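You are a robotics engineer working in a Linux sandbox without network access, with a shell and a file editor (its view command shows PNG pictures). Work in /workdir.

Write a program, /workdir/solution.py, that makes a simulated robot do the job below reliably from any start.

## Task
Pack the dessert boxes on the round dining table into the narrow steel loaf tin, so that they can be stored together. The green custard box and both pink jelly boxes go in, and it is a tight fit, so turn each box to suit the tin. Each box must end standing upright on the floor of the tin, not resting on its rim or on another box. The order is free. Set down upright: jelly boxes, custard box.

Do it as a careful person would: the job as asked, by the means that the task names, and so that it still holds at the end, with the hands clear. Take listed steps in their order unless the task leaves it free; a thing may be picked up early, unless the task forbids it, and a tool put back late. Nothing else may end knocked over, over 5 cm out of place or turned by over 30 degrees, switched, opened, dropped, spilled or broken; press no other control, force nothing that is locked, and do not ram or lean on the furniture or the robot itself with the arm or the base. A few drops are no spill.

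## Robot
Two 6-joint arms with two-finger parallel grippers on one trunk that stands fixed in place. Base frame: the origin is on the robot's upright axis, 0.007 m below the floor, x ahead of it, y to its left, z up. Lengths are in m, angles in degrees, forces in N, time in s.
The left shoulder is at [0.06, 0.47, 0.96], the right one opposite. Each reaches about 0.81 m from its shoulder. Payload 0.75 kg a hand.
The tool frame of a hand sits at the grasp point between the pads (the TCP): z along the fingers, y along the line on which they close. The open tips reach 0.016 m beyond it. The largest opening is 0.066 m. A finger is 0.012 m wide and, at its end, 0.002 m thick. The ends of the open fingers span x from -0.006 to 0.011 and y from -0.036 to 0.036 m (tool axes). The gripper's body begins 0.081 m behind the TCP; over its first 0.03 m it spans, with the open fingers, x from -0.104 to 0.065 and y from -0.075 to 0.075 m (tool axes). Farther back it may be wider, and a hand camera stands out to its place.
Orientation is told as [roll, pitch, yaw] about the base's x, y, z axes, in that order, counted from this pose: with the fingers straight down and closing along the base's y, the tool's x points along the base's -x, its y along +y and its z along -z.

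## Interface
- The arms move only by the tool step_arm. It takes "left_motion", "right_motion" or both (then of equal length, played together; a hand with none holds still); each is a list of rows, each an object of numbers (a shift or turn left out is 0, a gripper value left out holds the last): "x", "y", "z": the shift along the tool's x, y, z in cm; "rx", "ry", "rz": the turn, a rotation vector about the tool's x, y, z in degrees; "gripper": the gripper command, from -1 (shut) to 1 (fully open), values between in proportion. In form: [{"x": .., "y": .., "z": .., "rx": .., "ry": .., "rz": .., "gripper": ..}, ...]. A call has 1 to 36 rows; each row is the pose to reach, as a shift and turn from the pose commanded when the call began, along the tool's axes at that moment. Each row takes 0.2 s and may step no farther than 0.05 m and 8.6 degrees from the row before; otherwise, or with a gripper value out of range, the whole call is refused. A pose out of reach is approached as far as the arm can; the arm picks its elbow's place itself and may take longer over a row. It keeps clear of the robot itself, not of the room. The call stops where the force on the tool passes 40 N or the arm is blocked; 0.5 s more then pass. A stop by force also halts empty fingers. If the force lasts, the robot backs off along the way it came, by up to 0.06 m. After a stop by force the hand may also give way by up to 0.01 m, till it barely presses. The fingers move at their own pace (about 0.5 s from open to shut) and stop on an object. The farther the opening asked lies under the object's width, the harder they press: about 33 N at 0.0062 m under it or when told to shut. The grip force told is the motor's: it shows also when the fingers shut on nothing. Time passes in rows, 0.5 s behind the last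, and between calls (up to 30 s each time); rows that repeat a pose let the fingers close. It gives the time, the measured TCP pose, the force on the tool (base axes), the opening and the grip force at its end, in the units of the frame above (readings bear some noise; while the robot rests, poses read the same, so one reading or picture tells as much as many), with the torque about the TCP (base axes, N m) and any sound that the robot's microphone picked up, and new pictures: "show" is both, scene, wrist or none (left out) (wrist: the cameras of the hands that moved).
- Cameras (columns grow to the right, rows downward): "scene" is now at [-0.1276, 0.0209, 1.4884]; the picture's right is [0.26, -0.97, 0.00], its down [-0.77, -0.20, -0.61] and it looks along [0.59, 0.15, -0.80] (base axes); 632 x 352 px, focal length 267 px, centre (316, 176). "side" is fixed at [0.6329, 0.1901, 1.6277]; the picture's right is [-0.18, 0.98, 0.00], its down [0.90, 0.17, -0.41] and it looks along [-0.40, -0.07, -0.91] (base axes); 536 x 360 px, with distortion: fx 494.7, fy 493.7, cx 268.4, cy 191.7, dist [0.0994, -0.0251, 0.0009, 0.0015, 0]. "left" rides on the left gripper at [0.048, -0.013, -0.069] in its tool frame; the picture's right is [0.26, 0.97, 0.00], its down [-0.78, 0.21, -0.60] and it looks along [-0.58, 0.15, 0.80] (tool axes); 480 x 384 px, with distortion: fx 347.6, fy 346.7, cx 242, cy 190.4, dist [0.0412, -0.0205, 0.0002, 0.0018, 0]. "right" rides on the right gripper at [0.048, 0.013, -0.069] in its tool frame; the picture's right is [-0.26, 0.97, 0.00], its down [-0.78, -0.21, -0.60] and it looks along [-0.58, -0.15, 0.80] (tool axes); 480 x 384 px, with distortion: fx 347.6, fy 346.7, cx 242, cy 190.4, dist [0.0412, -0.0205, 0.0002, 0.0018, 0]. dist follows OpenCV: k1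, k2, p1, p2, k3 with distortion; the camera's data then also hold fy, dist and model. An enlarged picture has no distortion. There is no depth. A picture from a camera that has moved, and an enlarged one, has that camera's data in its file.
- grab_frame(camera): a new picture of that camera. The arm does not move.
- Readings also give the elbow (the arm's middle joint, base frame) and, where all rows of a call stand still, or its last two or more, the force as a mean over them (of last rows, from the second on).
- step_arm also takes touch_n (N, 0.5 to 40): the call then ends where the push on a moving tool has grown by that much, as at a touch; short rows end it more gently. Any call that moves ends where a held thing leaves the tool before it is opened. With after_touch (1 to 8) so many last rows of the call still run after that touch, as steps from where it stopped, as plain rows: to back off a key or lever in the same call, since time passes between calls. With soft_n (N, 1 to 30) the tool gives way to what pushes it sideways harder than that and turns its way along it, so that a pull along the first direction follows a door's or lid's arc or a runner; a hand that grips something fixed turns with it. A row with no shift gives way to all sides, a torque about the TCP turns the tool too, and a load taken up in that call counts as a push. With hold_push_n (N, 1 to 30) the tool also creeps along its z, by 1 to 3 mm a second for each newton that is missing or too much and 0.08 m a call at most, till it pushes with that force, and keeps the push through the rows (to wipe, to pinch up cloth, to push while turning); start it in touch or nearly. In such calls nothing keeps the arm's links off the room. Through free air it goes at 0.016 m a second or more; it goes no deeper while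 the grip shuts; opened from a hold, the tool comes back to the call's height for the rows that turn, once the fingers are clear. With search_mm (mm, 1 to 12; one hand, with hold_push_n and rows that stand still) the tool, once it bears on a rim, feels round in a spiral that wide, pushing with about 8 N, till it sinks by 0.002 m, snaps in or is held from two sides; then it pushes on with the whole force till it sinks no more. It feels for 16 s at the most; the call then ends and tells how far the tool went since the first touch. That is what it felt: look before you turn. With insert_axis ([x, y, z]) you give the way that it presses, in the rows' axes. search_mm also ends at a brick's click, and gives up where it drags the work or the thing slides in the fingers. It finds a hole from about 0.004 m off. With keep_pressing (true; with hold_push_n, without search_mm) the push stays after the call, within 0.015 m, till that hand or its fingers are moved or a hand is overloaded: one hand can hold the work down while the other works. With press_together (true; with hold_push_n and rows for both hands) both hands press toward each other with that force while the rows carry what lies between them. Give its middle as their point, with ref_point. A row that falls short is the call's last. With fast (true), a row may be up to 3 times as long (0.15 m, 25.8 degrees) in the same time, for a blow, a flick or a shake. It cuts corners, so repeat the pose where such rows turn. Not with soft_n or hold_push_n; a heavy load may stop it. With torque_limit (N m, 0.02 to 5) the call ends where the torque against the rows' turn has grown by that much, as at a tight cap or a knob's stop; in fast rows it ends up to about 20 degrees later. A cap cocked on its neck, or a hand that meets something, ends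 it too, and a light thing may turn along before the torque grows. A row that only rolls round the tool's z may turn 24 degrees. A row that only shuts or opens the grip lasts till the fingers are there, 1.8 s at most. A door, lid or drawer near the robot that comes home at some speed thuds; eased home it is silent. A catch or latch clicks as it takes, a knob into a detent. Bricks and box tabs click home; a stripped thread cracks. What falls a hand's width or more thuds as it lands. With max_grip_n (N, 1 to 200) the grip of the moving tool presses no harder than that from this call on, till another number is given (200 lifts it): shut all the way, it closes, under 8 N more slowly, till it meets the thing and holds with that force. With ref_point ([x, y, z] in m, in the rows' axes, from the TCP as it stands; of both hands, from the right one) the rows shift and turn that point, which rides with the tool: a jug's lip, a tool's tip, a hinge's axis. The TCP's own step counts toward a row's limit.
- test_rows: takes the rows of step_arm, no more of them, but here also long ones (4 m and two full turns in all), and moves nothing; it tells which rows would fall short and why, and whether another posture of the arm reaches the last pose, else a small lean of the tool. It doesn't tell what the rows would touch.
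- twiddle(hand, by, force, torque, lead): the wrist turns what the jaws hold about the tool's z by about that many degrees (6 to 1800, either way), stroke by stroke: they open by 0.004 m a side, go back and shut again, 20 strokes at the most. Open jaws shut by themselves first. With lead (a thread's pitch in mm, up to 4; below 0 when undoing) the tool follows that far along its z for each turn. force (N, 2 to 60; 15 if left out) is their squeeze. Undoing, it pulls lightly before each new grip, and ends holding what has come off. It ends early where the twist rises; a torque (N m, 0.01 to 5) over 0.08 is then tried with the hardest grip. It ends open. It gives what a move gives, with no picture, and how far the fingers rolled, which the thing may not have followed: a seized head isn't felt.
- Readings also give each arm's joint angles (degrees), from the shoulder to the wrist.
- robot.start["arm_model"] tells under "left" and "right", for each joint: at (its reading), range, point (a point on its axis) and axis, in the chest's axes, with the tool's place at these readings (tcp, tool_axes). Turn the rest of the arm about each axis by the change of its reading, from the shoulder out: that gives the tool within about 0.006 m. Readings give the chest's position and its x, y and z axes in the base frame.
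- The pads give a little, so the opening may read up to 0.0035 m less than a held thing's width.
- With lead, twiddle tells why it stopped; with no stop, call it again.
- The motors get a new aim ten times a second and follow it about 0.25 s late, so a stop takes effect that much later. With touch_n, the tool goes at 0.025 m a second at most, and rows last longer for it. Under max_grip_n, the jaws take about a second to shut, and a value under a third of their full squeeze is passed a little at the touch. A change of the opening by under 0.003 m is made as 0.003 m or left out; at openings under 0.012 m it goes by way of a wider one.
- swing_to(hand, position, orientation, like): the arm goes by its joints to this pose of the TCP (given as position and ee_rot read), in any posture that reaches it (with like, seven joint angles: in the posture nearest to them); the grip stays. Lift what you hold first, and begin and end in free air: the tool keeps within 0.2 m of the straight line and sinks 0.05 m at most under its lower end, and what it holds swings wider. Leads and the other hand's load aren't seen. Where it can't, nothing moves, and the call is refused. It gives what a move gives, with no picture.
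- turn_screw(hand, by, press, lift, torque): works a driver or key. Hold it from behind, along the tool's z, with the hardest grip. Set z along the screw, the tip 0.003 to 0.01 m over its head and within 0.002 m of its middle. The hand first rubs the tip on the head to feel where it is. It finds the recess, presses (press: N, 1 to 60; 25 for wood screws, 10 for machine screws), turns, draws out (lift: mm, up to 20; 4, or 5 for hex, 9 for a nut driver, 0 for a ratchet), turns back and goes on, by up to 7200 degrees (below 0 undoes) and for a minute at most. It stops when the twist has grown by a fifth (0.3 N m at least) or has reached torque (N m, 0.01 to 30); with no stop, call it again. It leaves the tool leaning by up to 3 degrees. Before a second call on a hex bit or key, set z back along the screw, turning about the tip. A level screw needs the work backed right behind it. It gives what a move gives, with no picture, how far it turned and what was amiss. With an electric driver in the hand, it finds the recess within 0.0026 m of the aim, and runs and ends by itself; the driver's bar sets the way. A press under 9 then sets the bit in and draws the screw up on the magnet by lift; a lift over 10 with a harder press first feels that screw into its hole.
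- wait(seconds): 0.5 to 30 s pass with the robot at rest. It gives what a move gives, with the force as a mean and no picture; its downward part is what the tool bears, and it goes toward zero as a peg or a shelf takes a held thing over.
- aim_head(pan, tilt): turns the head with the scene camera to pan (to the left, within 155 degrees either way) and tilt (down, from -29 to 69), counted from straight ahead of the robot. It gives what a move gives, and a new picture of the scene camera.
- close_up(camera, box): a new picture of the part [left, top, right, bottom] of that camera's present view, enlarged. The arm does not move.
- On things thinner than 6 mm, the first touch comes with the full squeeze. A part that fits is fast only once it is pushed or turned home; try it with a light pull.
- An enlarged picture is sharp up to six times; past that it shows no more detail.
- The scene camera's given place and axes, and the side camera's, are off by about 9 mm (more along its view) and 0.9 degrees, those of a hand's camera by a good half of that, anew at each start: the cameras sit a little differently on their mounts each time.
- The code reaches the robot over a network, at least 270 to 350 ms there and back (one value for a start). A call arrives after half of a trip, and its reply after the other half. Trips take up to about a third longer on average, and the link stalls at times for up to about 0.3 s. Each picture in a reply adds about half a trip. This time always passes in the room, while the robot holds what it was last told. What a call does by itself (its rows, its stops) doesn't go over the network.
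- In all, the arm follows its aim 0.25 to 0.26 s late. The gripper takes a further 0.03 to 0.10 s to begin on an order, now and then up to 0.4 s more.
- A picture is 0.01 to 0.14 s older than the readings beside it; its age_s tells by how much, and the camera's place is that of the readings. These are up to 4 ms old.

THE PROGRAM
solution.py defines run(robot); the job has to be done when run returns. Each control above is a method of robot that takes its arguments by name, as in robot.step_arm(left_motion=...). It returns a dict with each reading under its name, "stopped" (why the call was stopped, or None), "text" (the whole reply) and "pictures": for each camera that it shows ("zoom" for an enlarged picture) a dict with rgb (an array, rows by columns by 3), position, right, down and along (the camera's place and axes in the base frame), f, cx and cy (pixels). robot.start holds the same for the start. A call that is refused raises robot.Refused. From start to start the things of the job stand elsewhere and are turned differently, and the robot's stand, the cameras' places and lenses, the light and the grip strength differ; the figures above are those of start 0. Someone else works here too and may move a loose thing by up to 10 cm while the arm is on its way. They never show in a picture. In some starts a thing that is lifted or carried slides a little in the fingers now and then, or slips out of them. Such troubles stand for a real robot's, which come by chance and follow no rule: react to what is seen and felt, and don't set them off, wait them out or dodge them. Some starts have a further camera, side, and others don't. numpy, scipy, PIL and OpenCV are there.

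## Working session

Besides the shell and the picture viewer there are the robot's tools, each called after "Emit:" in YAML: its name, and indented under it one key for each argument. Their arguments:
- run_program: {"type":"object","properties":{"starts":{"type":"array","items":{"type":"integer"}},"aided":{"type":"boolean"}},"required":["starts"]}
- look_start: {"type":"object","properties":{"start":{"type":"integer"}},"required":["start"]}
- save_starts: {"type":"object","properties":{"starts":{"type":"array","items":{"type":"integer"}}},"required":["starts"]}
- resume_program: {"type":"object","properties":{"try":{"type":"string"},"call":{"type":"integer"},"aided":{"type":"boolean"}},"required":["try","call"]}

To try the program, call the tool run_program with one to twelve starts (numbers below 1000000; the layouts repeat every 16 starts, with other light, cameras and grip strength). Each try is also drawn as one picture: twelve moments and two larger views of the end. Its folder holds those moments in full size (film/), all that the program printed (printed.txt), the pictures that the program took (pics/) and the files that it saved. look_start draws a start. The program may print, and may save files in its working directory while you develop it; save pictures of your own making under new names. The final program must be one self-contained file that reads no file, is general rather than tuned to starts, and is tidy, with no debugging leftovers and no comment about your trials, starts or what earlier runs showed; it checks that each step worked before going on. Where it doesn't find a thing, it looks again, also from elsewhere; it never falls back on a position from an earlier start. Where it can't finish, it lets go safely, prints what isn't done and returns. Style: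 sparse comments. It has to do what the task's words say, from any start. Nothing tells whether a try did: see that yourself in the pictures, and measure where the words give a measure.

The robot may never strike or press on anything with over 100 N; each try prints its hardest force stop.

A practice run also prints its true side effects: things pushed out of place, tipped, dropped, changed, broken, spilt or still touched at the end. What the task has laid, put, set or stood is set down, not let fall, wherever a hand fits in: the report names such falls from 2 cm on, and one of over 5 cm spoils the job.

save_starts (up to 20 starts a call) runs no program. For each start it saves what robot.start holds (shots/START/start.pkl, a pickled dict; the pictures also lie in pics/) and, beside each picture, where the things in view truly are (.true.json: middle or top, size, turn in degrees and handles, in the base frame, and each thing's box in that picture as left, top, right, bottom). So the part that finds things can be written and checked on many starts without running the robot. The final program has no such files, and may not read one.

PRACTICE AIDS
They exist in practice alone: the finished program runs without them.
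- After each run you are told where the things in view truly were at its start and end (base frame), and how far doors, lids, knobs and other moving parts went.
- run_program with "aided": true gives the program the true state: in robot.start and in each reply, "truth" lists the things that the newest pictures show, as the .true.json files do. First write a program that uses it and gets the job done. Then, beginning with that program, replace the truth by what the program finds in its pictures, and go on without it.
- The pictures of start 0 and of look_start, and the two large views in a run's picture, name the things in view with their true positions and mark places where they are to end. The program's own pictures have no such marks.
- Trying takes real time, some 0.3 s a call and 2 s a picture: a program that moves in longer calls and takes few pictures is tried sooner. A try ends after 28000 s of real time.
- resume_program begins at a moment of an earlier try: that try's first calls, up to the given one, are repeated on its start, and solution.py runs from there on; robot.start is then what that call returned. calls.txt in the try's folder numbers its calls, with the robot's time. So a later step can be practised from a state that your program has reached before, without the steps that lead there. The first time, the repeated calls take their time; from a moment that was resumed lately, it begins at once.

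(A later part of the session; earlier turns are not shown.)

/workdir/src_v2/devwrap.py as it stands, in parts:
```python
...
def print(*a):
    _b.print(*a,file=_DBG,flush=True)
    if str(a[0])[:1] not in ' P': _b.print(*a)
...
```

Emit:
save_starts:
  starts: [608,610,611,613,614,616,618,619,621,624,626,627,629,630,632,634,635,637,642,650]

```text
shots/608: start.pkl, pics/000_scene.true.json, pics/000_right.true.json, pics/000_left.true.json, pics/000_side.true.json
shots/610: start.pkl, pics/000_scene.true.json, pics/000_right.true.json, pics/000_left.true.json, pics/000_side.true.json
shots/611: start.pkl, pics/000_scene.true.json, pics/000_right.true.json, pics/000_left.true.json, pics/000_side.true.json
shots/613: start.pkl, pics/000_scene.true.json, pics/000_right.true.json, pics/000_left.true.json, pics/000_side.true.json
shots/614: start.pkl, pics/000_scene.true.json, pics/000_right.true.json, pics/000_left.true.json, pics/000_side.true.json
shots/616: start.pkl, pics/000_scene.true.json, pics/000_right.true.json, pics/000_left.true.json, pics/000_side.true.json
shots/618: start.pkl, pics/000_scene.true.json, pics/000_right.true.json, pics/000_left.true.json, pics/000_side.true.json
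shots/619: start.pkl, pics/000_scene.true.json, pics/000_right.true.json, pics/000_left.true.json, pics/000_side.true.json
shots/621: start.pkl, pics/000_scene.true.json, pics/000_right.true.json, pics/000_left.true.json, pics/000_side.true.json
shots/624: start.pkl, pics/000_scene.true.json, pics/000_right.true.json, pics/000_left.true.json, pics/000_side.true.json
shots/626: start.pkl, pics/000_scene.true.json, pics/000_right.true.json, pics/000_left.true.json, pics/000_side.true.json
shots/627: start.pkl, pics/000_scene.true.json, pics/000_right.true.json, pics/000_left.true.json, pics/000_side.true.json
shots/629: start.pkl, pics/000_scene.true.json, pics/000_right.true.json, pics/000_left.true.json, pics/000_side.true.json
shots/630: start.pkl, pics/000_scene.true.json, pics/000_right.true.json, pics/000_left.true.json, pics/000_side.true.json
shots/632: start.pkl, pics/000_scene.true.json, pics/000_right.true.json, pics/000_left.true.json, pics/000_side.true.json
shots/634: start.pkl, pics/000_scene.true.json, pics/000_right.true.json, pics/000_left.true.json, pics/000_side.true.json
shots/635: start.pkl, pics/000_scene.true.json, pics/000_right.true.json, pics/000_left.true.json, pics/000_side.true.json
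shots/637: start.pkl, pics/000_scene.true.json, pics/000_right.true.json, pics/000_left.true.json, pics/000_side.true.json
shots/642: start.pkl, pics/000_scene.true.json, pics/000_right.true.json, pics/000_left.true.json, pics/000_side.true.json
shots/650: start.pkl, pics/000_scene.true.json, pics/000_right.true.json, pics/000_left.true.json, pics/000_side.true.json
```

```bash
cd /workdir && cat > lay.py <<'EOF'
import json,glob,collections
D=collections.defaultdict(lambda:collections.defaultdict(list))
for d in glob.glob('shots/*'):
    s=int(d[6:]); T=sum((json.load(open(f))['things'] for f in glob.glob(d+'/pics/*.true.json')),[])
    t=[t for t in T if t['name']=='loaf tin' and 'top' in t][0]
    D[s%16][(*[round(x,2) for x in t['top'][:2]],int(t['yaw']))].append((round(t['top'][2]*1000),s))
for k in sorted(D): print(k,*[f'{p} z{min(v)[0]}-{max(v)[0]} {len(v) if len(v)>3 else [s for _,s in v]}'.replace(', ',',')+' |' for p,v in D[k].items()])
EOF
python3 lay.py
```

```text
0 (0.39,0.14,7) z746-761 7 |
1 (0.44,0.01,3) z763-763 [33] | (0.34,0.06,3) z759-761 4 |
2 (0.42,0.03,-3) z763-763 [610,642] | (0.37,0.03,-3) z746-755 5 |
3 (0.38,0.03,0) z749-757 6 |
4 (0.43,-0.05,5) z763-763 [212] | (0.32,0.1,5) z747-761 [20,4,228] |
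5 (0.43,0.12,4) z744-763 6 |
6 (0.37,0.0,4) z746-758 6 |
7 (0.44,-0.09,2) z763-763 [87] | (0.33,0.11,2) z746-761 4 |
8 (0.44,0.1,4) z747-761 7 |
9 (0.39,0.07,-2) z746-757 4 | (0.43,-0.03,-2) z763-763 [217] |
10 (0.33,0.04,0) z745-761 8 |
11 (0.38,0.1,4) z748-761 6 | (0.44,-0.09,4) z764-764 [635] |
12 (0.34,0.07,5) z745-762 5 | (0.45,-0.07,5) z764-764 [220] |
13 (0.39,0.13,5) z746-761 8 |
14 (0.35,0.03,-3) z746-761 24 | (0.5,0.02,-3) z763-764 [30,542,78] |
15 (0.38,0.05,7) z746-761 5 | (0.44,-0.04,7) z762-762 [15] |
```

```bash
cd /workdir && cat build.sh && ./build.sh final && wc -l solution.py && awk 'length>120' solution.py | head && python -m pyflakes solution.py; sed -n 1,480p solution.py
```

```text
#!/bin/bash
# ./build.sh dev -> solution.py with logging; ./build.sh final -> clean file
cd /workdir; python3 -c "print('\n\n\n'.join(open(f'src/{n}.py').read().strip() for n in 'core vision arm table task'.split()))" > all.py
(cat all.py; echo; echo "def debug(*a): pass") > lib.py
if [ "$1" = final ]; then grep -v '^ *debug(' all.py > solution.py; else cat all.py src/devwrap.py > solution.py; fi
python3 -m py_compile solution.py && wc -l solution.py
1339 solution.py
1339 solution.py
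"""Packs two jelly boxes and a custard box upright into a loaf tin.

The jelly boxes stand across the two ends of the tin, the custard box lengthwise between them.
"""
import collections
import functools
import itertools

import cv2
import numpy as np
from scipy import ndimage, optimize
from scipy.spatial.transform import Rotation

SIZES = {'jelly': np.array([0.078, 0.028, 0.090]), 'custard': np.array([0.090, 0.048, 0.130])}
TIN_SIZE = np.array([0.220, 0.110, 0.070])
TIN_FLOOR = np.array([0.198, 0.088, 0.004])
MAX_OPENING = 0.066
FINGER_PLAY = 0.014
FINGERTIP = 0.016
FINGERS_DOWN = np.diag([-1.0, 1.0, -1.0])
UP = np.array([0.0, 0.0, 1.0])


class Setback(Exception):
    """A step did not work; the table has to be looked at again."""


# ---------------------------------------------------------------- geometry

def turn(vector):
    return cv2.Rodrigues(np.radians(np.asarray(vector, float)))[0]


def turn_vector(rotation):
    return Rotation.from_matrix(rotation).as_rotvec(degrees=True)


def pose(rotation=np.eye(3), position=(0, 0, 0)):
    result = np.eye(4)
    result[:3, :3], result[:3, 3] = rotation, position
    return result


def inverse(frame):
    return pose(frame[:3, :3].T, -frame[:3, :3].T @ frame[:3, 3])


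def apply(frame, points):
    return np.asarray(points, float) @ frame[:3, :3].T + frame[:3, 3]


def shifted(frame, shift):
    return pose(frame[:3, :3], frame[:3, 3] + shift)


def at_level(frame, level):
    return shifted(frame, UP * (level - frame[2, 3]))


def nudged(frame, step):
    """Shifts a frame (m) and turns it about its own origin (degrees), both in world axes."""
    return pose(turn(step[3:]) @ frame[:3, :3], frame[:3, 3] + step[:3])


def difference(goal, frame):
    return np.r_[goal[:3, 3] - frame[:3, 3], turn_vector(goal[:3, :3] @ frame[:3, :3].T)]


def apart(first, second):
    step = difference(first, second)
    return np.linalg.norm(step[:3]), np.linalg.norm(step[3:])


def heading(frame):
    return np.degrees(np.arctan2(frame[1, 0], frame[0, 0]))


def lean(frame):
    return np.degrees(np.arccos(np.clip(frame[2, 2], -1, 1)))


def wrap(angle, period=360.0):
    return (angle + period / 2) % period - period / 2


def unit(vector):
    return vector / np.maximum(np.linalg.norm(vector, axis=-1, keepdims=True), 1e-12)


def corners(size):
    return np.array(list(itertools.product((-0.5, 0.5), repeat=3))) * size


def lattice(size, spacing):
    axes = [np.linspace(-length / 2, length / 2, int(np.ceil(length / spacing)) + 1) for length in size]
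    return np.stack(np.meshgrid(*axes), axis=-1).reshape(-1, 3)


def box_distance(points, frame, size):
    """Signed distance of points from a cuboid."""
    excess = np.abs(apply(inverse(frame), points)) - np.asarray(size) / 2
    return np.linalg.norm(np.maximum(excess, 0), axis=-1) + np.minimum(excess.max(axis=-1), 0)


def clearance(points, blocks):
    return min((box_distance(points, frame, size).min() for frame, size in blocks), default=1.0)


def rod(start, end, thickness):
    way = unit(end - start)
    side = unit(np.cross(UP + [1e-6, 0, 0], way))
    frame = pose(np.column_stack([way, side, np.cross(way, side)]), (start + end) / 2)
    return frame, np.array([np.linalg.norm(end - start), 0, 0]) + thickness


def stand_block():
    """The platform that carries the arms."""
    return pose(position=[-0.15, 0, 0.82]), (0.6, 1.4, 0.19)


def tin_blocks(tin):
    length, width, height = TIN_SIZE + [0, 0, 0.005]
    return ([(tin @ pose(position=[0, side * width / 2, 0]), (length, 0.008, height)) for side in (-1, 1)]
            + [(tin @ pose(position=[side * length / 2, 0, 0]), (0.008, width, height)) for side in (-1, 1)])


def hand_blocks(tool, width, fingers_only=False):
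    spans = []
    for back, half, thick in ((0.016, 0.012, 0.007), (0.0, 0.016, 0.013), (-0.016, 0.02, 0.02),
                              (-0.032, 0.025, 0.03), (-0.048, 0.027, 0.038), (-0.064, 0.027, 0.042)):
        spans += [((-half, half), (side * width / 2, side * (width / 2 + thick)), (back - 0.017, back))
                  for side in (-1, 1)]
    if not fingers_only:
        spans += [((-0.034, 0.034), (-0.09, 0.09), (-0.104, -0.081)),
                  ((0.04, 0.064), (-0.024, 0.024), (-0.086, -0.066)),
                  ((-0.106, -0.03), (-0.025, 0.025), (-0.145, -0.081)),
                  ((-0.04, 0.04), (-0.04, 0.04), (-0.235, -0.104))]
    return [(tool @ pose(position=np.mean(span, axis=1)), np.ptp(span, axis=1)) for span in spans]


@functools.lru_cache
def hand_points(width):
    return np.vstack([apply(frame, lattice(size, 0.027)) for frame, size in hand_blocks(np.eye(4), width)])


# ---------------------------------------------------------------- pictures

def grey_balance(rgb):
    colours = cv2.blur(rgb, (5, 5))[::4, ::4].reshape(-1, 3) + 1
    paleness = colours.min(axis=1) * (colours.min(axis=1) > 0.68 * colours.max(axis=1))
    grey = np.median(colours[paleness >= np.percentile(paleness, 55)], axis=0)
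    return grey.mean() / grey


class View:
    """An undistorted picture with its camera's pose, its colours balanced so that the table top is grey."""

    def __init__(self, picture, balance=None):
        self.focal = np.array([picture['f'], picture.get('fy', picture['f'])])
        self.centre = np.array([picture['cx'], picture['cy']]) - 0.5
        axes = np.column_stack([picture['right'], picture['down'], picture['along']])
        self.frame = pose(Rotation.from_matrix(axes).as_matrix(), picture['position'])
        rgb = np.ascontiguousarray(picture['rgb'], np.float32)
        self.shape = rgb.shape[:2]
        if picture.get('dist') is not None:
            lens = np.array([[self.focal[0], 0, self.centre[0]], [0, self.focal[1], self.centre[1]], [0, 0, 1]])
            maps = cv2.initUndistortRectifyMap(lens, np.array(picture['dist'], float), None, lens,
                                               self.shape[::-1], cv2.CV_32FC1)
            rgb = cv2.remap(rgb, *maps, cv2.INTER_LINEAR, borderMode=cv2.BORDER_REPLICATE)
        self.balance = grey_balance(rgb) if balance is None else balance
        self.rgb = cv2.GaussianBlur(rgb, (0, 0), 0.7) * self.balance

    @property
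    def eye(self):
        return self.frame[:3, 3]

    def project(self, points):
        local = (points - self.eye) @ self.frame[:3, :3]
        return local[..., :2] / np.maximum(local[..., 2:], 0.005) * self.focal + self.centre

    def ray(self, pixel):
        return unit(self.frame[:3, :3] @ np.r_[(pixel - self.centre) / self.focal, 1])

    def at_height(self, pixel, height):
        ray = self.ray(pixel)
        return self.eye + ray * (height - self.eye[2]) / min(ray[2], -0.05)

    def scale(self, point):
        """Pixels per metre at a point."""
        return self.focal[0] / max((point - self.eye) @ self.frame[:3, 2], 0.02)

    def contains(self, pixels, border=3):
        return ((pixels >= border) & (pixels <= np.array(self.shape[::-1]) - 1 - border)).all(axis=-1)

    def sample(self, pixels):
        return cv2.remap(self.rgb, np.clip(pixels, -9, 9999).astype(np.float32), None, cv2.INTER_LINEAR,
                         borderMode=cv2.BORDER_REPLICATE)


def tint(rgb, kind):
    """How strongly colours show the pink of a jelly box or the green of the custard box."""
    red, green, blue = rgb[..., 0], rgb[..., 1], rgb[..., 2]
    high, middle, low, hues = (red, blue, green, (0.0, 0.7)) if kind == 'jelly' else (green, red, blue, (0.2, 1.15))
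    hue = (middle - low) / np.maximum(high - low, 1)
    vivid = np.maximum(high - low, 0) / (high + low + 20) * np.clip(np.minimum(hue - hues[0], hues[1] - hue) * 14, 0, 1)
    if kind == 'jelly':
        return vivid
    rest = np.maximum(red, blue)
    return np.maximum(vivid, np.minimum(3 * (green - rest) / (green + rest + 20) - 0.06, 0.3))


def hidden(points, eye, blocks):
    """Which points lie behind or inside any of the cuboids (frame, size), seen from the eye."""
    result = np.zeros(points.shape[:-1], bool)
    for frame, size in blocks:
        back = inverse(frame)
        origin = apply(back, eye)
        ways = apply(back, points) - origin + 1e-12
        first, second = (-np.asarray(size) / 2 - origin) / ways, (np.asarray(size) / 2 - origin) / ways
        enter, leave = np.minimum(first, second).max(axis=-1), np.maximum(first, second).min(axis=-1)
        result |= (enter < leave) & (enter < 1) & (leave > 0)
    return result


class BoxOutline:
    """The visible edges of a box, and how each shows in a picture."""

    BEVEL = 0.0003
    # Cosines of the viewing angle between which a face gets its colour back from the gloss.
    GLOSSY = (0.15, 0.35)

    def __init__(self, kind):
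        self.kind, self.size = kind, SIZES[kind]

    def edges(self, frame, eye):
        """For each edge: its ends, a point on its better seen face, its style and its weight."""
        local_eye = apply(inverse(frame), eye)
        for axis, signs in itertools.product(range(3), itertools.product((-1, 1), repeat=2)):
            normals = np.delete(np.eye(3), axis, axis=0) * np.array(signs)[:, None]
            middle = normals.sum(axis=0) * (self.size / 2 - self.BEVEL)
            facing = normals @ unit(local_eye - middle)
            weight = np.interp(facing.max(), self.GLOSSY, (0, 1))
            if weight > 0:
                half = np.eye(3)[axis] * (self.size / 2 - 0.002)
                face = normals[facing.argmax()] * self.size / 2
                style = 'crease' if facing.min() > 0.03 else 'border'
                yield apply(frame, [middle - half, middle + half]), apply(frame, face), style, weight

    def plausible(self, style, colours, margin):
        tints = tint(colours, self.kind)
        inside, outside = np.roll(tints, 3, axis=1), np.roll(tints, -3, axis=1)
        if style == 'crease':
            return 0.7 * np.clip(inside / 0.1 - 0.5, 0, 1)
        # Print on the box has more of the box's colour beyond it; a true border has not.
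        beyond = np.roll(ndimage.maximum_filter1d(tints, margin - 3), -((margin + 4) // 2), axis=1)
        return 0.25 + 0.75 * np.clip((inside - (outside + 3 * beyond) / 4) / np.maximum(0.7 * inside, 0.1), -0.3, 1)


class RimOutline:
    """Both edges of the rolled rim along each side of the tin."""

    RADIUS = 0.0025
    MIDDLE = np.array([0.1118, 0.0568, 0.035])

    def edges(self, frame, eye):
        middle = self.MIDDLE
        for axis, side in itertools.product((0, 1), (-1, 1)):
            ends = np.tile(middle * [side, side, 1], (2, 1))
            ends[:, axis] = np.array([-1, 1]) * (middle[axis] - 0.012)
            ends = apply(frame, ends)
            wallward = unit(np.cross(ends[1] - ends[0], ends[0] - eye))
            wallward *= -np.sign(wallward @ (UP + 0.1 * side * frame[:3, 1 - axis]))
            yield ends + wallward * self.RADIUS, ends[0], 'wall', 1.0
            yield ends - wallward * self.RADIUS, ends[0], 'free', 1.0

    def plausible(self, style, colours, margin):
        light = colours.sum(axis=-1)
        return np.where(np.roll(light, 2, axis=1) > np.roll(light, -2, axis=1), 1.0, 0.0 if style == 'wall' else 0.6)


class Fit:
    """Moves an outline from an expected pose onto the edges in a picture.

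    spread gives how far the pose may be off: three shifts (m) and three turns (degrees) about the pivot.
    seen counts the edges in view, and support is the share of them that the picture bears out.
    merit is like support, but low where few edges are in view.
    """

    SAMPLES = 24

    def __init__(self, view, outline, expected, spread, blocks=(), start=None, pivot=None, search=0.0, reach=0.005):
        self.view, self.outline, self.blocks = view, outline, blocks
        self.spread = np.maximum(spread, 1e-5)
        self.pivot = pose(position=expected[:3, 3] if pivot is None else pivot)
        self.from_pivot = inverse(self.pivot) @ expected
        self.frame = expected if start is None else start
        scale = view.scale(self.frame[:3, 3])
        self.noise = 0.3 + 0.00025 * scale
        if search:
            self.slide(int(search * scale) + 2)
        for share in (1, 0.7, 0.4, 0.25):
            self.adjust(int(reach * share * scale) + 2)
        self.seen = borne_out = 0.0
        for _, _, strength, weights in self.traces(int(1 + self.noise)):
            self.seen += weights.mean()
            borne_out += (np.clip(strength.max(axis=1) / 0.3, 0, 1) * weights).mean()
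        self.support = (borne_out + 0.2) / (self.seen + 0.2)
        self.merit = borne_out / max(self.seen, 1.5)

    def state(self):
        return difference(self.frame @ inverse(self.from_pivot), self.pivot) / self.spread

    def frame_at(self, state):
        return nudged(self.pivot, state * self.spread) @ self.from_pivot

    def traces(self, radius):
        """For each edge: points on it, its normal in the picture, edge strengths across it and the points' weights."""
        view = self.view
        margin = int(np.clip(0.012 * view.scale(self.frame[:3, 3]), 8, 24))
        for ends, inside, style, weight in self.outline.edges(self.frame, view.eye):
            points = np.linspace(ends[0], ends[1], self.SAMPLES)
            pixels = view.project(points)
            seen = view.contains(pixels) & ~hidden(points, view.eye, self.blocks)
            if seen.sum() < 4 or np.ptp(pixels[seen], axis=0).max() < 8:
                continue
            along = unit(pixels[seen][-1] - pixels[seen][0])
            normal = np.array([along[1], -along[0]])
            normal *= np.sign(normal @ (pixels[seen][0] - view.project(inside)))
            grid = pixels[:, None] + np.arange(-radius - margin, radius + margin + 1)[:, None] * normal
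            colours = sum(view.sample(grid + along * shift) for shift in (-1.5, 0, 1.5)) / 3
            slope = 2 * np.linalg.norm(np.gradient(colours, axis=1), axis=-1)
            slope /= ndimage.uniform_filter1d(np.linalg.norm(colours, axis=-1), 7) + 40
            strength = slope / (slope + 0.1) * self.outline.plausible(style, colours, margin) * view.contains(grid)
            yield points, normal, strength[:, margin:-margin] * seen[:, None], seen * weight

    def slide(self, radius):
        shifts = np.mgrid[-radius:radius + 1, -radius:radius + 1].reshape(2, -1).T
        shifts = shifts[np.linalg.norm(shifts, axis=1) <= radius]
        score = np.zeros(len(shifts))
        for _, normal, strength, weights in self.traces(radius):
            profile = weights @ ndimage.maximum_filter1d(strength ** 2, 5)
            score += profile[np.round(shifts @ normal).astype(int) + radius]
        shift = shifts[np.argmax(score * (1 - 0.2 * (shifts ** 2).sum(axis=1) / radius ** 2))]
        middle = self.frame[:3, 3]
        effect = (self.view.project(middle + np.eye(3) * 0.001) - self.view.project(middle)).T * 1000 * self.spread[:3]
        if score.max() > 0:
            self.frame = shifted(self.frame, np.linalg.pinv(effect) @ shift * self.spread[:3])

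    def best_line(self, strength, radius):
        """Offsets and strengths of the edge points along the straight line that gathers most strength."""
        rows = np.arange(self.SAMPLES)
        middles, slants = np.mgrid[-radius:radius + 1, -radius:radius + 1].reshape(2, -1, 1)
        lines = np.clip(np.round(middles + slants * np.linspace(-0.5, 0.5, self.SAMPLES)), -radius, radius)
        lines = lines.astype(int)
        score = (strength[rows, lines + radius] * (1 - 0.25 * (lines / radius) ** 2)).sum(axis=1)
        near = np.clip(lines[np.argmax(score)][:, None] + np.arange(-2, 3), -radius, radius)
        values = strength[rows[:, None], near + radius]
        weights = values ** 4 + 1e-12
        return (near * weights).sum(axis=1) / weights.sum(axis=1), values.max(axis=1)

    def adjust(self, radius):
        found = []
        for points, normal, strength, weights in self.traces(radius):
            offsets, values = self.best_line(strength, radius)
            found.append((points, np.tile(normal, (len(points), 1)), self.view.project(points) @ normal + offsets,
                          np.clip(values / 0.4 - 0.15, 0, 1) ** 2 * weights))
        if not found:
            return
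        points, normals, targets, trust = (np.concatenate(part) for part in zip(*found))
        local = apply(inverse(self.frame), points)
        state = self.state()

        def misses(values):
            moved = apply(self.frame_at(values), local)
            return ((self.view.project(moved) * normals).sum(axis=1) - targets) / self.noise

        for tolerance in np.geomspace(max(radius / self.noise / 2, 2), 1.5, 6):
            miss = misses(state)
            slopes = np.column_stack([(misses(state + step) - miss) * 100 for step in np.eye(6) / 100])
            weighted = slopes.T * (trust * 3 / self.SAMPLES / (1 + (miss / tolerance) ** 2))
            state = state - np.linalg.solve(weighted @ slopes + np.eye(6), weighted @ miss + state)
        self.frame = self.frame_at(state)


def best_fit(view, outline, expected, spread, starts, **options):
    """Of the fits from several starts, the one that best matches edges, colour and expectation."""
    fits = [Fit(view, outline, expected, spread, start=start, **options) for start in starts]
    colour = (tint(view.rgb, outline.kind) > 0.13).astype(np.uint8)
    colour = cv2.morphologyEx(colour, cv2.MORPH_CLOSE, np.ones((15, 15), np.uint8))
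    covered = np.array([colour[silhouette(view, [(fit.frame, outline.size + 0.002)])].sum() for fit in fits])
    merits = [fit.merit + 0.01 * (fit.seen - (fit.state() ** 2).sum()) for fit in fits]
    return fits[np.argmax(merits + 0.6 * covered / (covered.max() + 1))]


def tin_candidates(view, table, count=4):
    """Poses at which a bright rim of the tin's size runs above dark walls."""
    cell = 0.003
    grid = np.mgrid[0.12:0.85:cell, -0.55:0.55:cell].transpose(1, 2, 0)

    def brightness(depth):
        pixels = view.project(np.dstack([grid, np.full(grid.shape[:2], table + TIN_SIZE[2] - depth)]))
        return np.log(view.sample(pixels).mean(axis=-1) + 10)

    contrast = np.clip(brightness(0.0) - brightness(0.02), -0.3, 0.8)
    found = []
    for yaw in range(0, 180, 3):
        stencil = np.zeros((101, 101), np.float32)
        outline = (corners(2 * RimOutline.MIDDLE)[[0, 2, 6, 4]] @ turn(UP * yaw).T)[:, 1::-1] / cell + 50
        cv2.polylines(stencil, [np.round(outline * 16).astype(np.int32)], True, 1.0, shift=4)
        score = cv2.filter2D(contrast, -1, stencil / stencil.sum(), borderType=cv2.BORDER_CONSTANT)
        place = np.unravel_index(np.argmax(score), score.shape)
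        found.append((score[place], pose(turn(UP * yaw), np.r_[grid[place], table + TIN_SIZE[2] / 2])))
    chosen = []
    for _, frame in sorted(found, key=lambda entry: -entry[0]):
        if all(apart(frame, other)[0] > 0.02 or abs(wrap(heading(frame) - heading(other), 180)) > 10
               for other in chosen):
            chosen.append(frame)
    return chosen[:count]


def silhouette(view, blocks):
    mask = np.zeros(view.shape, np.uint8)
    for frame, size in blocks:
        pixels = np.clip(view.project(apply(frame, corners(size))), -9999, 9999)
        cv2.fillConvexPoly(mask, cv2.convexHull(np.round(pixels).astype(np.int32)), 1)
    return mask > 0


def patches(view, kind, gap, smallest, without=()):
    """Pixel sets in a box's colour outside the given cuboids, largest first."""
    mask = ((tint(view.rgb, kind) > 0.13) & ~silhouette(view, without)).astype(np.uint8)
    mask = cv2.morphologyEx(mask, cv2.MORPH_OPEN, np.ones((3, 3), np.uint8))
    labels, count = ndimage.label(cv2.dilate(mask, np.ones((gap, gap), np.uint8)))
    labels *= mask
    areas = np.bincount(labels.ravel(), minlength=count + 1)[1:]
    return [np.argwhere(labels == index + 1)[:, ::-1] for index in np.argsort(-areas) if areas[index] >= smallest]


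def colour_share(view, kind, frame, blocks=()):
    """The share of a box's visible bulk that has the box's colour; None where little of it is in view."""
    points = apply(frame, lattice(0.8 * SIZES[kind], 0.012))
    pixels = view.project(points)
    seen = view.contains(pixels) & ~hidden(points, view.eye, blocks)
    return (tint(view.sample(pixels[None, seen]), kind) > 0.1).mean() if seen.mean() > 0.1 else None


def wrap_patch(view, kind, patch, start, spread):
    """The pose near start whose silhouette wraps a coloured patch, which may be partly hidden."""
    angles = np.radians(np.arange(0, 360, 10))
    directions = np.array([np.cos(angles), np.sin(angles)])
    extent = (cv2.convexHull(patch.astype(np.int32))[:, 0] @ directions).max(axis=0)
    points = corners(SIZES[kind])

    def misses(state):
        miss = (view.project(apply(nudged(start, state * spread), points)) @ directions).max(axis=0) - extent
        miss /= 0.002 * view.scale(start[:3, 3])
        return np.r_[np.where(miss > 0, np.sqrt(np.log1p(miss ** 2)), miss), state]

    return nudged(start, optimize.least_squares(misses, np.zeros(6), method='lm', max_nfev=300, ftol=1e-4).x * spread)


FINGERTIP_EDGES = (((0.009, 0.033, 0.016), (0.001, 0.033, 0.016), 20),
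                   ((0.0008, 0.033, 0.015), (-0.0058, 0.0347, -0.004), 12),
                   ((0.0109, 0.035, 0.015), (0.014, 0.0402, 0.001), 12))


def mount_error(view, brightness):
    """Where a hand camera sits against its nominal place, from the outline of the open fingertips."""
    grid = np.mgrid[-6:7, -6:7, -6:7].reshape(3, -1).T / 6
    best = np.zeros(3)
    for span, gap in ((0.02, 12), (0.004, 4), (0.0012, 3)):
        shifts, smooth, contrasts = best + grid * span, cv2.GaussianBlur(brightness, (0, 0), gap / 2), []
        for side, (start, end, count) in itertools.product((-1, 1), FINGERTIP_EDGES):
            points = np.linspace(start, end, count) * [1, side, 1]
            ends = view.project(points[[0, -1]])
            normal = unit(ends[1] - ends[0])[::-1] * [1, -1]
            normal *= np.sign(normal @ (ends[0] - view.project(np.array([0.005, side * 0.036, 0]))))
            pixels = view.project(points - shifts[:, None])
            inner, outer = (ndimage.map_coordinates(smooth, (pixels + normal * way).T[::-1], order=1, mode='nearest')
                            for way in (-gap, gap))
python3.13: No module named pyflakes
```

```bash
cd /workdir && sed -n 480,900p solution.py
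```

```text
                            for way in (-gap, gap))
            contrasts.append(np.clip((outer - inner) / (outer + 20), -0.2, 0.7))
        score = np.vstack(contrasts).mean(axis=0)
        best = shifts[np.argmax(score)]
    return best, score.max()


# ---------------------------------------------------------------- arms

class Arm:
    """One arm, moved in the frame of its own readings."""

    ELBOW_OFFSET = 11.3
    # Degrees by which friction lets each joint trail its command.
    FRICTION = np.array([0.05, 0.9, 0.25, 0.0, 0.12, 0.0])

    def __init__(self, robot, side):
        self.robot, self.side = robot, side
        self.sign = 1 if side == 'left' else -1
        model = robot.start['arm_model'][side]
        points = np.array(model['point'])
        self.shoulder = points[1] + robot.start['chest position']
        self.upper = np.linalg.norm(points[3] - points[1])
        self.fore = np.linalg.norm(points[5] - points[3])
        self.hand = np.linalg.norm(model['tcp'] - points[5])
        self.limits = np.array(model['range'])[[0, 1, 3, 4, 5, 6]]
        self.read(robot.start)
        self.command = self.pose.copy()
        self.slack = np.zeros(6)
        self.bias = np.zeros(6)
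        self.stiff = False
        first = View(robot.start['pictures'].get(side) or robot.grab_frame(camera=side)['pictures'][side])
        self.nominal_mount = self.mount = inverse(self.pose) @ first.frame
        self.backdrop = np.zeros(first.shape, np.float32)
        self.calibrate(first)

    def calibrate(self, view):
        """Finds the camera's true place on the hand from the fingertips, which stay dark in all pictures."""
        if self.width > MAX_OPENING - 0.001:
            self.backdrop = np.maximum(self.backdrop, view.rgb.max(axis=-1))
            view.frame = self.nominal_mount
            shift, contrast = mount_error(view, self.backdrop)
            if contrast > 0.45:
                self.mount = shifted(self.nominal_mount, shift)
        view.frame = self.pose @ self.mount

    def look(self, balance=None):
        view = View(self.robot.grab_frame(camera=self.side)['pictures'][self.side], balance)
        self.pose = view.frame @ inverse(self.nominal_mount)
        view.frame = self.pose @ self.mount
        return view

    @property
    def seen_pose(self):
        """The tool's pose as the head camera would tell it."""
        return nudged(self.pose, self.bias)

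    def reading_for(self, seen_pose):
        return nudged(seen_pose, -self.bias)

    def read(self, reply):
        angles = Rotation.from_euler('xyz', reply[self.side + '_ee_rot'], degrees=True)
        self.pose = pose(angles.as_matrix() @ FINGERS_DOWN, reply[self.side + '_position'])
        self.width = reply[self.side + '_width']

    def joints(self, tool):
        """Joint angles for a tool pose, and the reach left over (m)."""
        wrist = tool[:3, 3] - self.hand * tool[:3, 2] - self.shoulder
        span = np.linalg.norm(wrist)
        bend = np.arccos(np.clip((span ** 2 - self.upper ** 2 - self.fore ** 2) / (2 * self.upper * self.fore), -1, 1))
        swing = np.degrees(np.arctan2(wrist[1], wrist[0]))
        pitch = np.degrees(np.arctan2(np.hypot(*wrist[:2]), wrist[2])
                           - np.arctan2(self.fore * np.sin(bend), self.upper + self.fore * np.cos(bend)))
        bend = np.degrees(bend)
        rest = (turn(UP * swing) @ turn([0, pitch + bend, 0])).T @ tool[:3, :3]
        wrist_angles = np.degrees([np.arctan2(rest[1, 2], rest[0, 2]), np.arccos(np.clip(rest[2, 2], -1, 1)),
                                   np.arctan2(rest[2, 1], -rest[2, 0])])
        angles = np.r_[swing, pitch - self.ELBOW_OFFSET, bend + self.ELBOW_OFFSET, wrist_angles]
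        return angles, self.upper + self.fore - span

    def elbow_at(self, angles):
        return self.shoulder + self.upper * turn(UP * angles[0]) @ turn([0, angles[1] + self.ELBOW_OFFSET, 0]) @ UP

    def tool_at(self, angles):
        forearm = turn(UP * angles[0]) @ turn([0, angles[1] + angles[2], 0])
        tool = forearm @ turn(UP * angles[3]) @ turn([0, angles[4], 0]) @ turn(UP * angles[5])
        return pose(tool, self.elbow_at(angles) + self.fore * forearm[:, 2] + self.hand * tool[:, 2])

    def blocks(self):
        """Cuboids around the arm and its hand, where the head camera sees them."""
        tool = self.seen_pose
        elbow, wrist = self.elbow_at(self.joints(tool)[0]), apply(tool, UP * -self.hand)
        return hand_blocks(tool, self.width) + [rod(self.shoulder, elbow, 0.09), rod(elbow, wrist, 0.05)]

    def within_reach(self, tool, spare=0.002):
        """The pose, drawn level toward the shoulder as far as needed."""
        for _ in range(100):
            if self.joints(tool)[1] >= spare:
                break
            inward = (self.shoulder - tool[:3, 3] + self.hand * tool[:3, 2]) * [1, 1, 0]
            tool = shifted(tool, 0.002 * unit(inward))
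        return tool

    def ease(self, tool):
        """Reach left over (m); negative where the pose is out of reach or near a joint's limit."""
        angles, spare = self.joints(tool)
        room = min((angles - self.limits[:, 0]).min(), (self.limits[:, 1] - angles).min(), angles[4] - 12)
        return min(spare, room * 0.002)

    def strain(self, ease):
        """A cost for working with so little reach left."""
        return (max(0.03 - ease, 0) / 0.011) ** 2 + (250 if self.stiff else 50) * max(0.045 - ease, 0)

    def path(self, start, goal, pace, turn_pace):
        """Poses on the straight way to the goal, turning the way round that the wrist allows."""
        change = goal[:3, :3] @ start[:3, :3].T
        shortest = np.degrees(np.arctan2(change[1, 0] - change[0, 1], change[0, 0] + change[1, 1]))
        rest = turn_vector(turn(-UP * shortest) @ change)
        first, last = self.joints(start)[0], self.joints(goal)[0]
        by_joints = (last[0] - last[5]) - (first[0] - first[5])
        spin = by_joints + wrap(shortest - by_joints)
        shift = goal[:3, 3] - start[:3, 3]
        # A nearly straight elbow has to move slowly, or its friction reads as a large force.
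        elbow_pace = (0.001 if self.stiff else 0.0025) * first[2] * last[2]
        count = int(np.ceil(max(np.linalg.norm(shift) / pace, np.hypot(spin, np.linalg.norm(rest)) / turn_pace,
                                abs(last[2] - first[2]) / elbow_pace, 1)))
        return [pose(turn(UP * spin * part) @ turn(rest * part) @ start[:3, :3], start[:3, 3] + shift * part)
                for part in np.arange(1, count + 1) / count]

    def play(self, commands, opening=None, **options):
        """Commands the poses in turn; raises Setback where the arm is stopped."""
        poses = [self.command]
        for command in commands:
            poses += self.path(poses[-1], self.within_reach(command, 0.001), 0.048, 8.4)
        for begin in range(1, len(poses), 36):
            batch, rows = poses[begin:begin + 36], []
            for target in batch:
                step = inverse(self.command) @ target
                values = np.r_[step[:3, 3] * 100, turn_vector(step[:3, :3])].round(4)
                rows.append(dict(zip(('x', 'y', 'z', 'rx', 'ry', 'rz'), values.tolist())))
                if opening is not None:
                    rows[-1]['gripper'] = float(np.clip(2 * opening / MAX_OPENING - 1, -1, 1))
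            try:
                reply = self.robot.step_arm(**{self.side + '_motion': rows}, **options)
            except self.robot.Refused as refusal:
                raise Setback(f'a move was refused: {refusal}') from refusal
            self.read(reply)
            if reply['stopped']:
                self.command, self.slack = self.pose.copy(), np.zeros(6)
                self.stiff |= 'force' in reply['stopped'] and self.joints(self.pose)[1] < 0.045
                raise Setback(reply['stopped'])
            self.command = batch[-1]

    def move(self, *goals, pace=0.03, gain=1.0, **options):
        """Goes through the goals, leading the command by as much as the arm will trail it."""
        lead = difference(self.command, self.pose)
        poses = [self.pose]
        for goal in goals:
            poses += self.path(poses[-1], nudged(goal, (gain - 1) * difference(goal, poses[-1])), pace, 7.0)
        angles = [self.joints(tool)[0] for tool in poses]
        slack, commands = self.slack, []
        for before, after in zip(angles, angles[1:]):
            slack = np.clip(slack + 6 * (after - before), -self.FRICTION, self.FRICTION)
            commands.append(nudged(self.tool_at(after + slack - self.slack), lead))
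        self.slack = slack
        self.play(commands + commands[-1:], **options)

    def settle(self, goal, within=0.0015, pace=0.015):
        for gain in (1.0, 1.0, 0.7, 0.7):
            distance, angle = apart(goal, self.pose)
            if distance < within and angle < max(0.7, 300 * within):
                return
            self.move(goal, pace=pace, gain=gain)
        if apart(goal, self.pose)[0] > within + 0.006:
            raise Setback(f'the {self.side} hand does not get to its place')

    def set_opening(self, opening, **options):
        self.play([self.command], opening, **options)


# ---------------------------------------------------------------- the table

class Box:
    def __init__(self, kind, frame, clearly_seen=True):
        self.kind, self.size, self.frame, self.clearly_seen = kind, SIZES[kind], frame, clearly_seen

    def block(self, margin=0.0):
        return self.frame, self.size + 2 * margin

    def lid(self):
        return apply(self.frame, lattice(self.size * [1, 1, 0], 0.01) + UP * self.size[2] / 2)

    @property
    def upright(self):
        return self.clearly_seen and lean(self.frame) < 10


class Table:
    """What the head camera shows of the tin and the boxes, in that camera's own version of the base frame."""

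    COUNTS = {'custard': 1, 'jelly': 2}
    USUAL_HEIGHT = 0.75
    MIDDLE_OF_REACH = (0.42, 0.04)

    def __init__(self, robot):
        self.robot = robot
        self.camera = self.wide = self.tin = None
        self.height = self.USUAL_HEIGHT
        self.boxes = []

    def aim(self, pan, tilt):
        self.camera = View(self.robot.aim_head(pan=pan, tilt=tilt)['pictures']['scene'])

    def zoom(self, point, radius, rebalance=False):
        limit = np.array(self.camera.shape[::-1])
        half = np.minimum(radius * self.camera.scale(point) * limit / limit[1], limit / 2)
        middle = np.clip(self.camera.project(point), half, limit - half)
        box = np.round(np.r_[middle - half, middle + half]).astype(int).tolist()
        picture = self.robot.close_up(camera='scene', box=box)['pictures']['zoom']
        return View(picture, None if rebalance else self.wide.balance)

    def survey(self, cover=(), held=None, glances=()):
        """Finds the tin and the boxes anew; cover lists what stands in the way, glances are views from elsewhere."""
        self.wide = self.zoom(np.r_[self.MIDDLE_OF_REACH, self.height + 0.04], 0.3, rebalance=True)
        cover = list(cover) + ([held.block(0.004)] if held else [])
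        self.find_tin(cover)
        earlier = self.boxes
        self.boxes = [box for box in earlier if box is held or hidden(box.lid(), self.wide.eye, cover).mean() > 0.5]
        for view, (kind, count) in itertools.product([self.wide, *glances], self.COUNTS.items()):
            ruled_out = [held.block(0.03)] if held and held.kind == kind else []
            for _ in range(count + 3):
                same = [box.block(0.004) for box in self.boxes if box.kind == kind]
                spots = [view.at_height(patch.mean(axis=0), self.height + SIZES[kind][2] / 2)
                         for patch in patches(view, kind, 5, 50, same + ruled_out)]
                spots = [spot for spot in spots if 0.12 < spot[0] < 0.9 and abs(spot[1]) < 0.65]
                if len(same) == count or not spots:
                    break
                box = self.find_box(kind, spots[0], cover, same + ruled_out, earlier)
                if box:
                    self.boxes.append(box)
                else:
                    ruled_out.append((pose(position=spots[0]), np.full(3, 0.07)))

    def fit_tin(self, view, guess, cover, search=0.012):
        spread = [0.03, 0.03, 0.03 if self.tin is None else 0, 0, 0, 5]
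        return Fit(view, RimOutline(), guess, spread, cover, search=search, reach=0.008)

    def find_tin(self, cover):
        if self.tin is not None and self.fit_tin(self.wide, self.tin, cover, 0).seen < 3.5:
            return
        guesses = tin_candidates(self.wide, self.height, 6) + ([] if self.tin is None else [self.tin])
        rough = sorted((self.fit_tin(self.wide, guess, cover) for guess in guesses),
                       key=lambda fit: -fit.support * np.sqrt(fit.seen))
        for guess in rough[:3]:
            fit = self.fit_tin(self.zoom(guess.frame[:3, 3] + UP * 0.03, 0.115), guess.frame, cover)
            if fit.support > 0.66 and fit.seen > 2.5:
                self.tin, self.height = fit.frame, fit.frame[2, 3] - TIN_SIZE[2] / 2
                return
        raise Setback('the tin is not to be seen')

    def find_box(self, kind, spot, cover, without, earlier):
        view = self.zoom(spot, 0.11)
        found = patches(view, kind, 9, 300, without)
        if not found:
            return None
        patch = min(found, key=lambda pixels: np.linalg.norm(pixels.mean(axis=0) - view.project(spot)))
        light = view.rgb[patch[:, 1], patch[:, 0]].max(axis=1)
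        light /= np.percentile(light, 95)
        # The dim part of the patch may be the box's reflection in the tin.
        sure, top = patch[light > 0.55], patch[light > 0.75]
        cover = cover + self.obstacles()

        def refined(frame, search=0.025):
            fit = Fit(view, BoxOutline(kind), frame, [0.02, 0.02, 0.003, 0.5, 0.5, 8], cover, search=search)
            stray = np.mean(~silhouette(view, [(fit.frame, SIZES[kind] + 0.003)])[sure[:, 1], sure[:, 0]])
            return fit.merit - min(stray, 0.2), fit.frame

        def resting_on(face):
            half = np.abs(face[2]) @ SIZES[kind] / 2
            middle = self.height + 0.002 + half
            centre = view.at_height((patch.min(axis=0) + patch.max(axis=0)) / 2, middle)
            under_top = view.at_height((top.min(axis=0) + top.max(axis=0)) / 2, middle + half) - UP * half
            turns = [turn(UP * yaw) @ face for yaw in range(0, 180, 10)]
            starts = [wrap_patch(view, kind, patch, pose(turned, centre), [0.05, 0.05, 0, 0, 0, 1]) for turned in turns]
            return map(refined, starts + [pose(self.tin[:3, :3] @ turned, under_top) for turned in turns])

        fits = [refined(box.frame, 0.008) for box in earlier
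                if box.kind == kind and self.stands(box) and np.linalg.norm(box.frame[:3, 3] - spot) < 0.06]
        for face, handicap in (([0, 0, 0], 0), ([0, 90, 0], 0.1), ([90, 0, 0], 0.1)):
            if max((merit for merit, _ in fits), default=0) < 0.93 - handicap:
                fits += [(merit - handicap, frame) for merit, frame in resting_on(turn(face))]
        merit, frame = max(fits, key=lambda entry: entry[0])
        if merit < 0.5 or (colour_share(view, kind, frame, cover) or 0) < 0.45:
            return None
        return self.grounded(Box(kind, frame, merit > 0.7), view)

    def grounded(self, box, view):
        """Levels a standing box and slides it along the line of sight onto what it stands on."""
        if self.stands(box):
            middle = self.height + self.in_tin(box) * TIN_FLOOR[2] + box.size[2] / 2
            box.frame = pose(turn(UP * heading(box.frame)), view.at_height(view.project(box.frame[:3, 3]), middle))
        return box

    def has_moved(self, box, cover):
        view = self.zoom(box.frame[:3, 3], 0.11)
        fit = Fit(view, BoxOutline(box.kind), box.frame, [0.004, 0.004, 0.003, 0.5, 0.5, 2],
                  cover + self.obstacles(box), reach=0.004)
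        return fit.seen > 1.5 and fit.support < 0.65

    def stands(self, box):
        return box.upright and abs(box.frame[2, 3] - box.size[2] / 2 - self.height) < 0.015

    def footprint(self, box):
        """The box's corners in the tin's frame."""
        return apply(inverse(self.tin) @ box.frame, corners(box.size))[:, :2]

    def in_tin(self, box):
        return self.stands(box) and (np.abs(self.footprint(box)) < TIN_SIZE[:2] / 2).all()

    def obstacles(self, but=None):
        return [stand_block()] + tin_blocks(self.tin) + [box.block() for box in self.boxes if box is not but]

    def is_bare(self, spot, radius):
        """Whether the picture shows nothing but table top around a spot."""
        def around(centre, half):
            return lattice([2 * half, 2 * half, 0], 0.01) + np.r_[centre[:2], self.height]

        def shades(points):
            colours = self.wide.sample(self.wide.project(points)[None])[0]
            return np.log(colours[~hidden(points, self.wide.eye, self.obstacles())] + 10)

        excess = shades(around(spot, radius)) - np.median(shades(around(self.tin[:3, 3], 0.2)), axis=0)
        if not len(excess) or hidden(around(spot, radius), self.wide.eye, [stand_block()]).any():
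            return False
        return np.mean((np.ptp(excess, axis=1) < 0.13) & (excess.mean(axis=1) > -0.6)) > 0.93


# ---------------------------------------------------------------- planning

Grip = collections.namedtuple('Grip', 'flip tilt depth skew', defaults=[0])
Way = collections.namedtuple('Way', 'cost arm grip end target')


def hold_for(size, grip):
    """The tool's pose on a box: fingers on its broad faces, leaning about the line on which they close.

    Fingers that are skewed against the faces only fit round the near end.
    """
    hold = pose(turn(UP * grip.flip) @ FINGERS_DOWN @ turn([0, -grip.tilt, 0]), [0, 0, size[2] / 2 - grip.depth])
    if not grip.skew:
        return hold
    ahead = np.array([np.sign(hold[0, 2]), 0, 0])
    return pose(turn(UP * grip.skew), ahead * (0.011 - size[0] / 2)) @ shifted(hold, ahead * -0.006)


def least_cost(ways):
    return min((way.cost for way in ways), default=np.inf)


class Planner:
    """Chooses the arm, the hold and the place for a box."""

    ENDS = {'jelly': (1, -1), 'custard': (0,)}
    GRIPS = [Grip(*values) for values in itertools.product((0, 180), range(-70, 36, 5), (0.018, 0.003))]

    def __init__(self, table, arms):
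        self.table, self.arms = table, arms
        self.failed_holds = []

    def slot(self, box, end):
        """A box's place in the tin: across one end (+1 or -1), or lengthwise between the others (0)."""
        table = self.table
        along = end * (TIN_FLOOR[0] / 2 - box.size[1] / 2 - 0.012)
        if end == 0:
            spans = [table.footprint(other)[:, 0] for other in table.boxes if other is not box and table.in_tin(other)]
            low = max([span.max() for span in spans if span.mean() < 0], default=-0.06)
            high = min([span.min() for span in spans if span.mean() > 0], default=0.06)
            along = (low + high) / 2
        return table.tin @ pose(turn(UP * 90 * abs(end)), [along, 0, (box.size[2] - TIN_SIZE[2]) / 2 + TIN_FLOOR[2]])

    def misplacement(self, box):
        """How far a box is from its nearest slot (m), a turn counting as the way that its ends go."""
        return min(apart(slot, box.frame)[0] + np.radians(abs(wrap(heading(slot) - heading(box.frame), 180))) * 0.04
                   for slot in (self.slot(box, end) for end in self.ENDS[box.kind]))

    def free_slots(self, box, margin):
        """The (end, frame) of each slot that has room for the box, both ways round."""
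        others = [other.block() for other in self.table.boxes if other is not box]
        slots = {end: self.slot(box, end) for end in self.ENDS[box.kind]}
        return [(end, slot @ pose(turn(UP * flip))) for end, slot in slots.items() for flip in (0, 180)
                if clearance(apply(slot, lattice(box.size, 0.015)), others) > margin]

    def mistrust(self, tool):
        """An extra cost for a hold like those that have failed more than once."""
        return 2 * max(sum(np.dot(apart(tool, other), [25, 0.1]) < 1 for other in self.failed_holds) - 1, 0)

    def costs(self, box, frame, in_tin=False):
        """How awkward each workable (arm, grip) is for a box standing at frame."""
        result = {}
        obstacles = self.table.obstacles(box)
        lift = UP * (0.092 if box.kind == 'jelly' else 0.115)
        opening = round(box.size[1] + FINGER_PLAY, 3)
        foot = apply(shifted(frame, lift), lattice(box.size * [1, 1, 0], 0.015) - UP * box.size[2] * 0.4)
        for arm, grip in itertools.product(self.arms, self.GRIPS):
            tool = frame @ hold_for(box.size, grip)
            reading = arm.reading_for(tool)
            ease = min(arm.ease(reading), arm.ease(shifted(reading, lift)))
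            if ease < (0.008 if in_tin else 0.004):
                continue
            room = clearance(apply(tool, hand_points(opening)), obstacles)
            if room < 0.003:
                continue
            slant = ((grip.tilt + 5) / (30 if grip.tilt < 0 else 20)) ** 2
            twist = abs(arm.joints(reading)[0][5]) / 200
            cramp = 100 * max(0.012 - room, 0) + 150 * (0.018 - grip.depth)
            blind = in_tin and hidden(foot, self.table.camera.eye,
                                       hand_blocks(shifted(tool, lift), opening)).mean() > 0.9
            result[arm, grip] = slant + arm.strain(ease) + twist + cramp + self.mistrust(tool) + 5 * blind
        return result

    def transfers(self, source, picks, targets):
```

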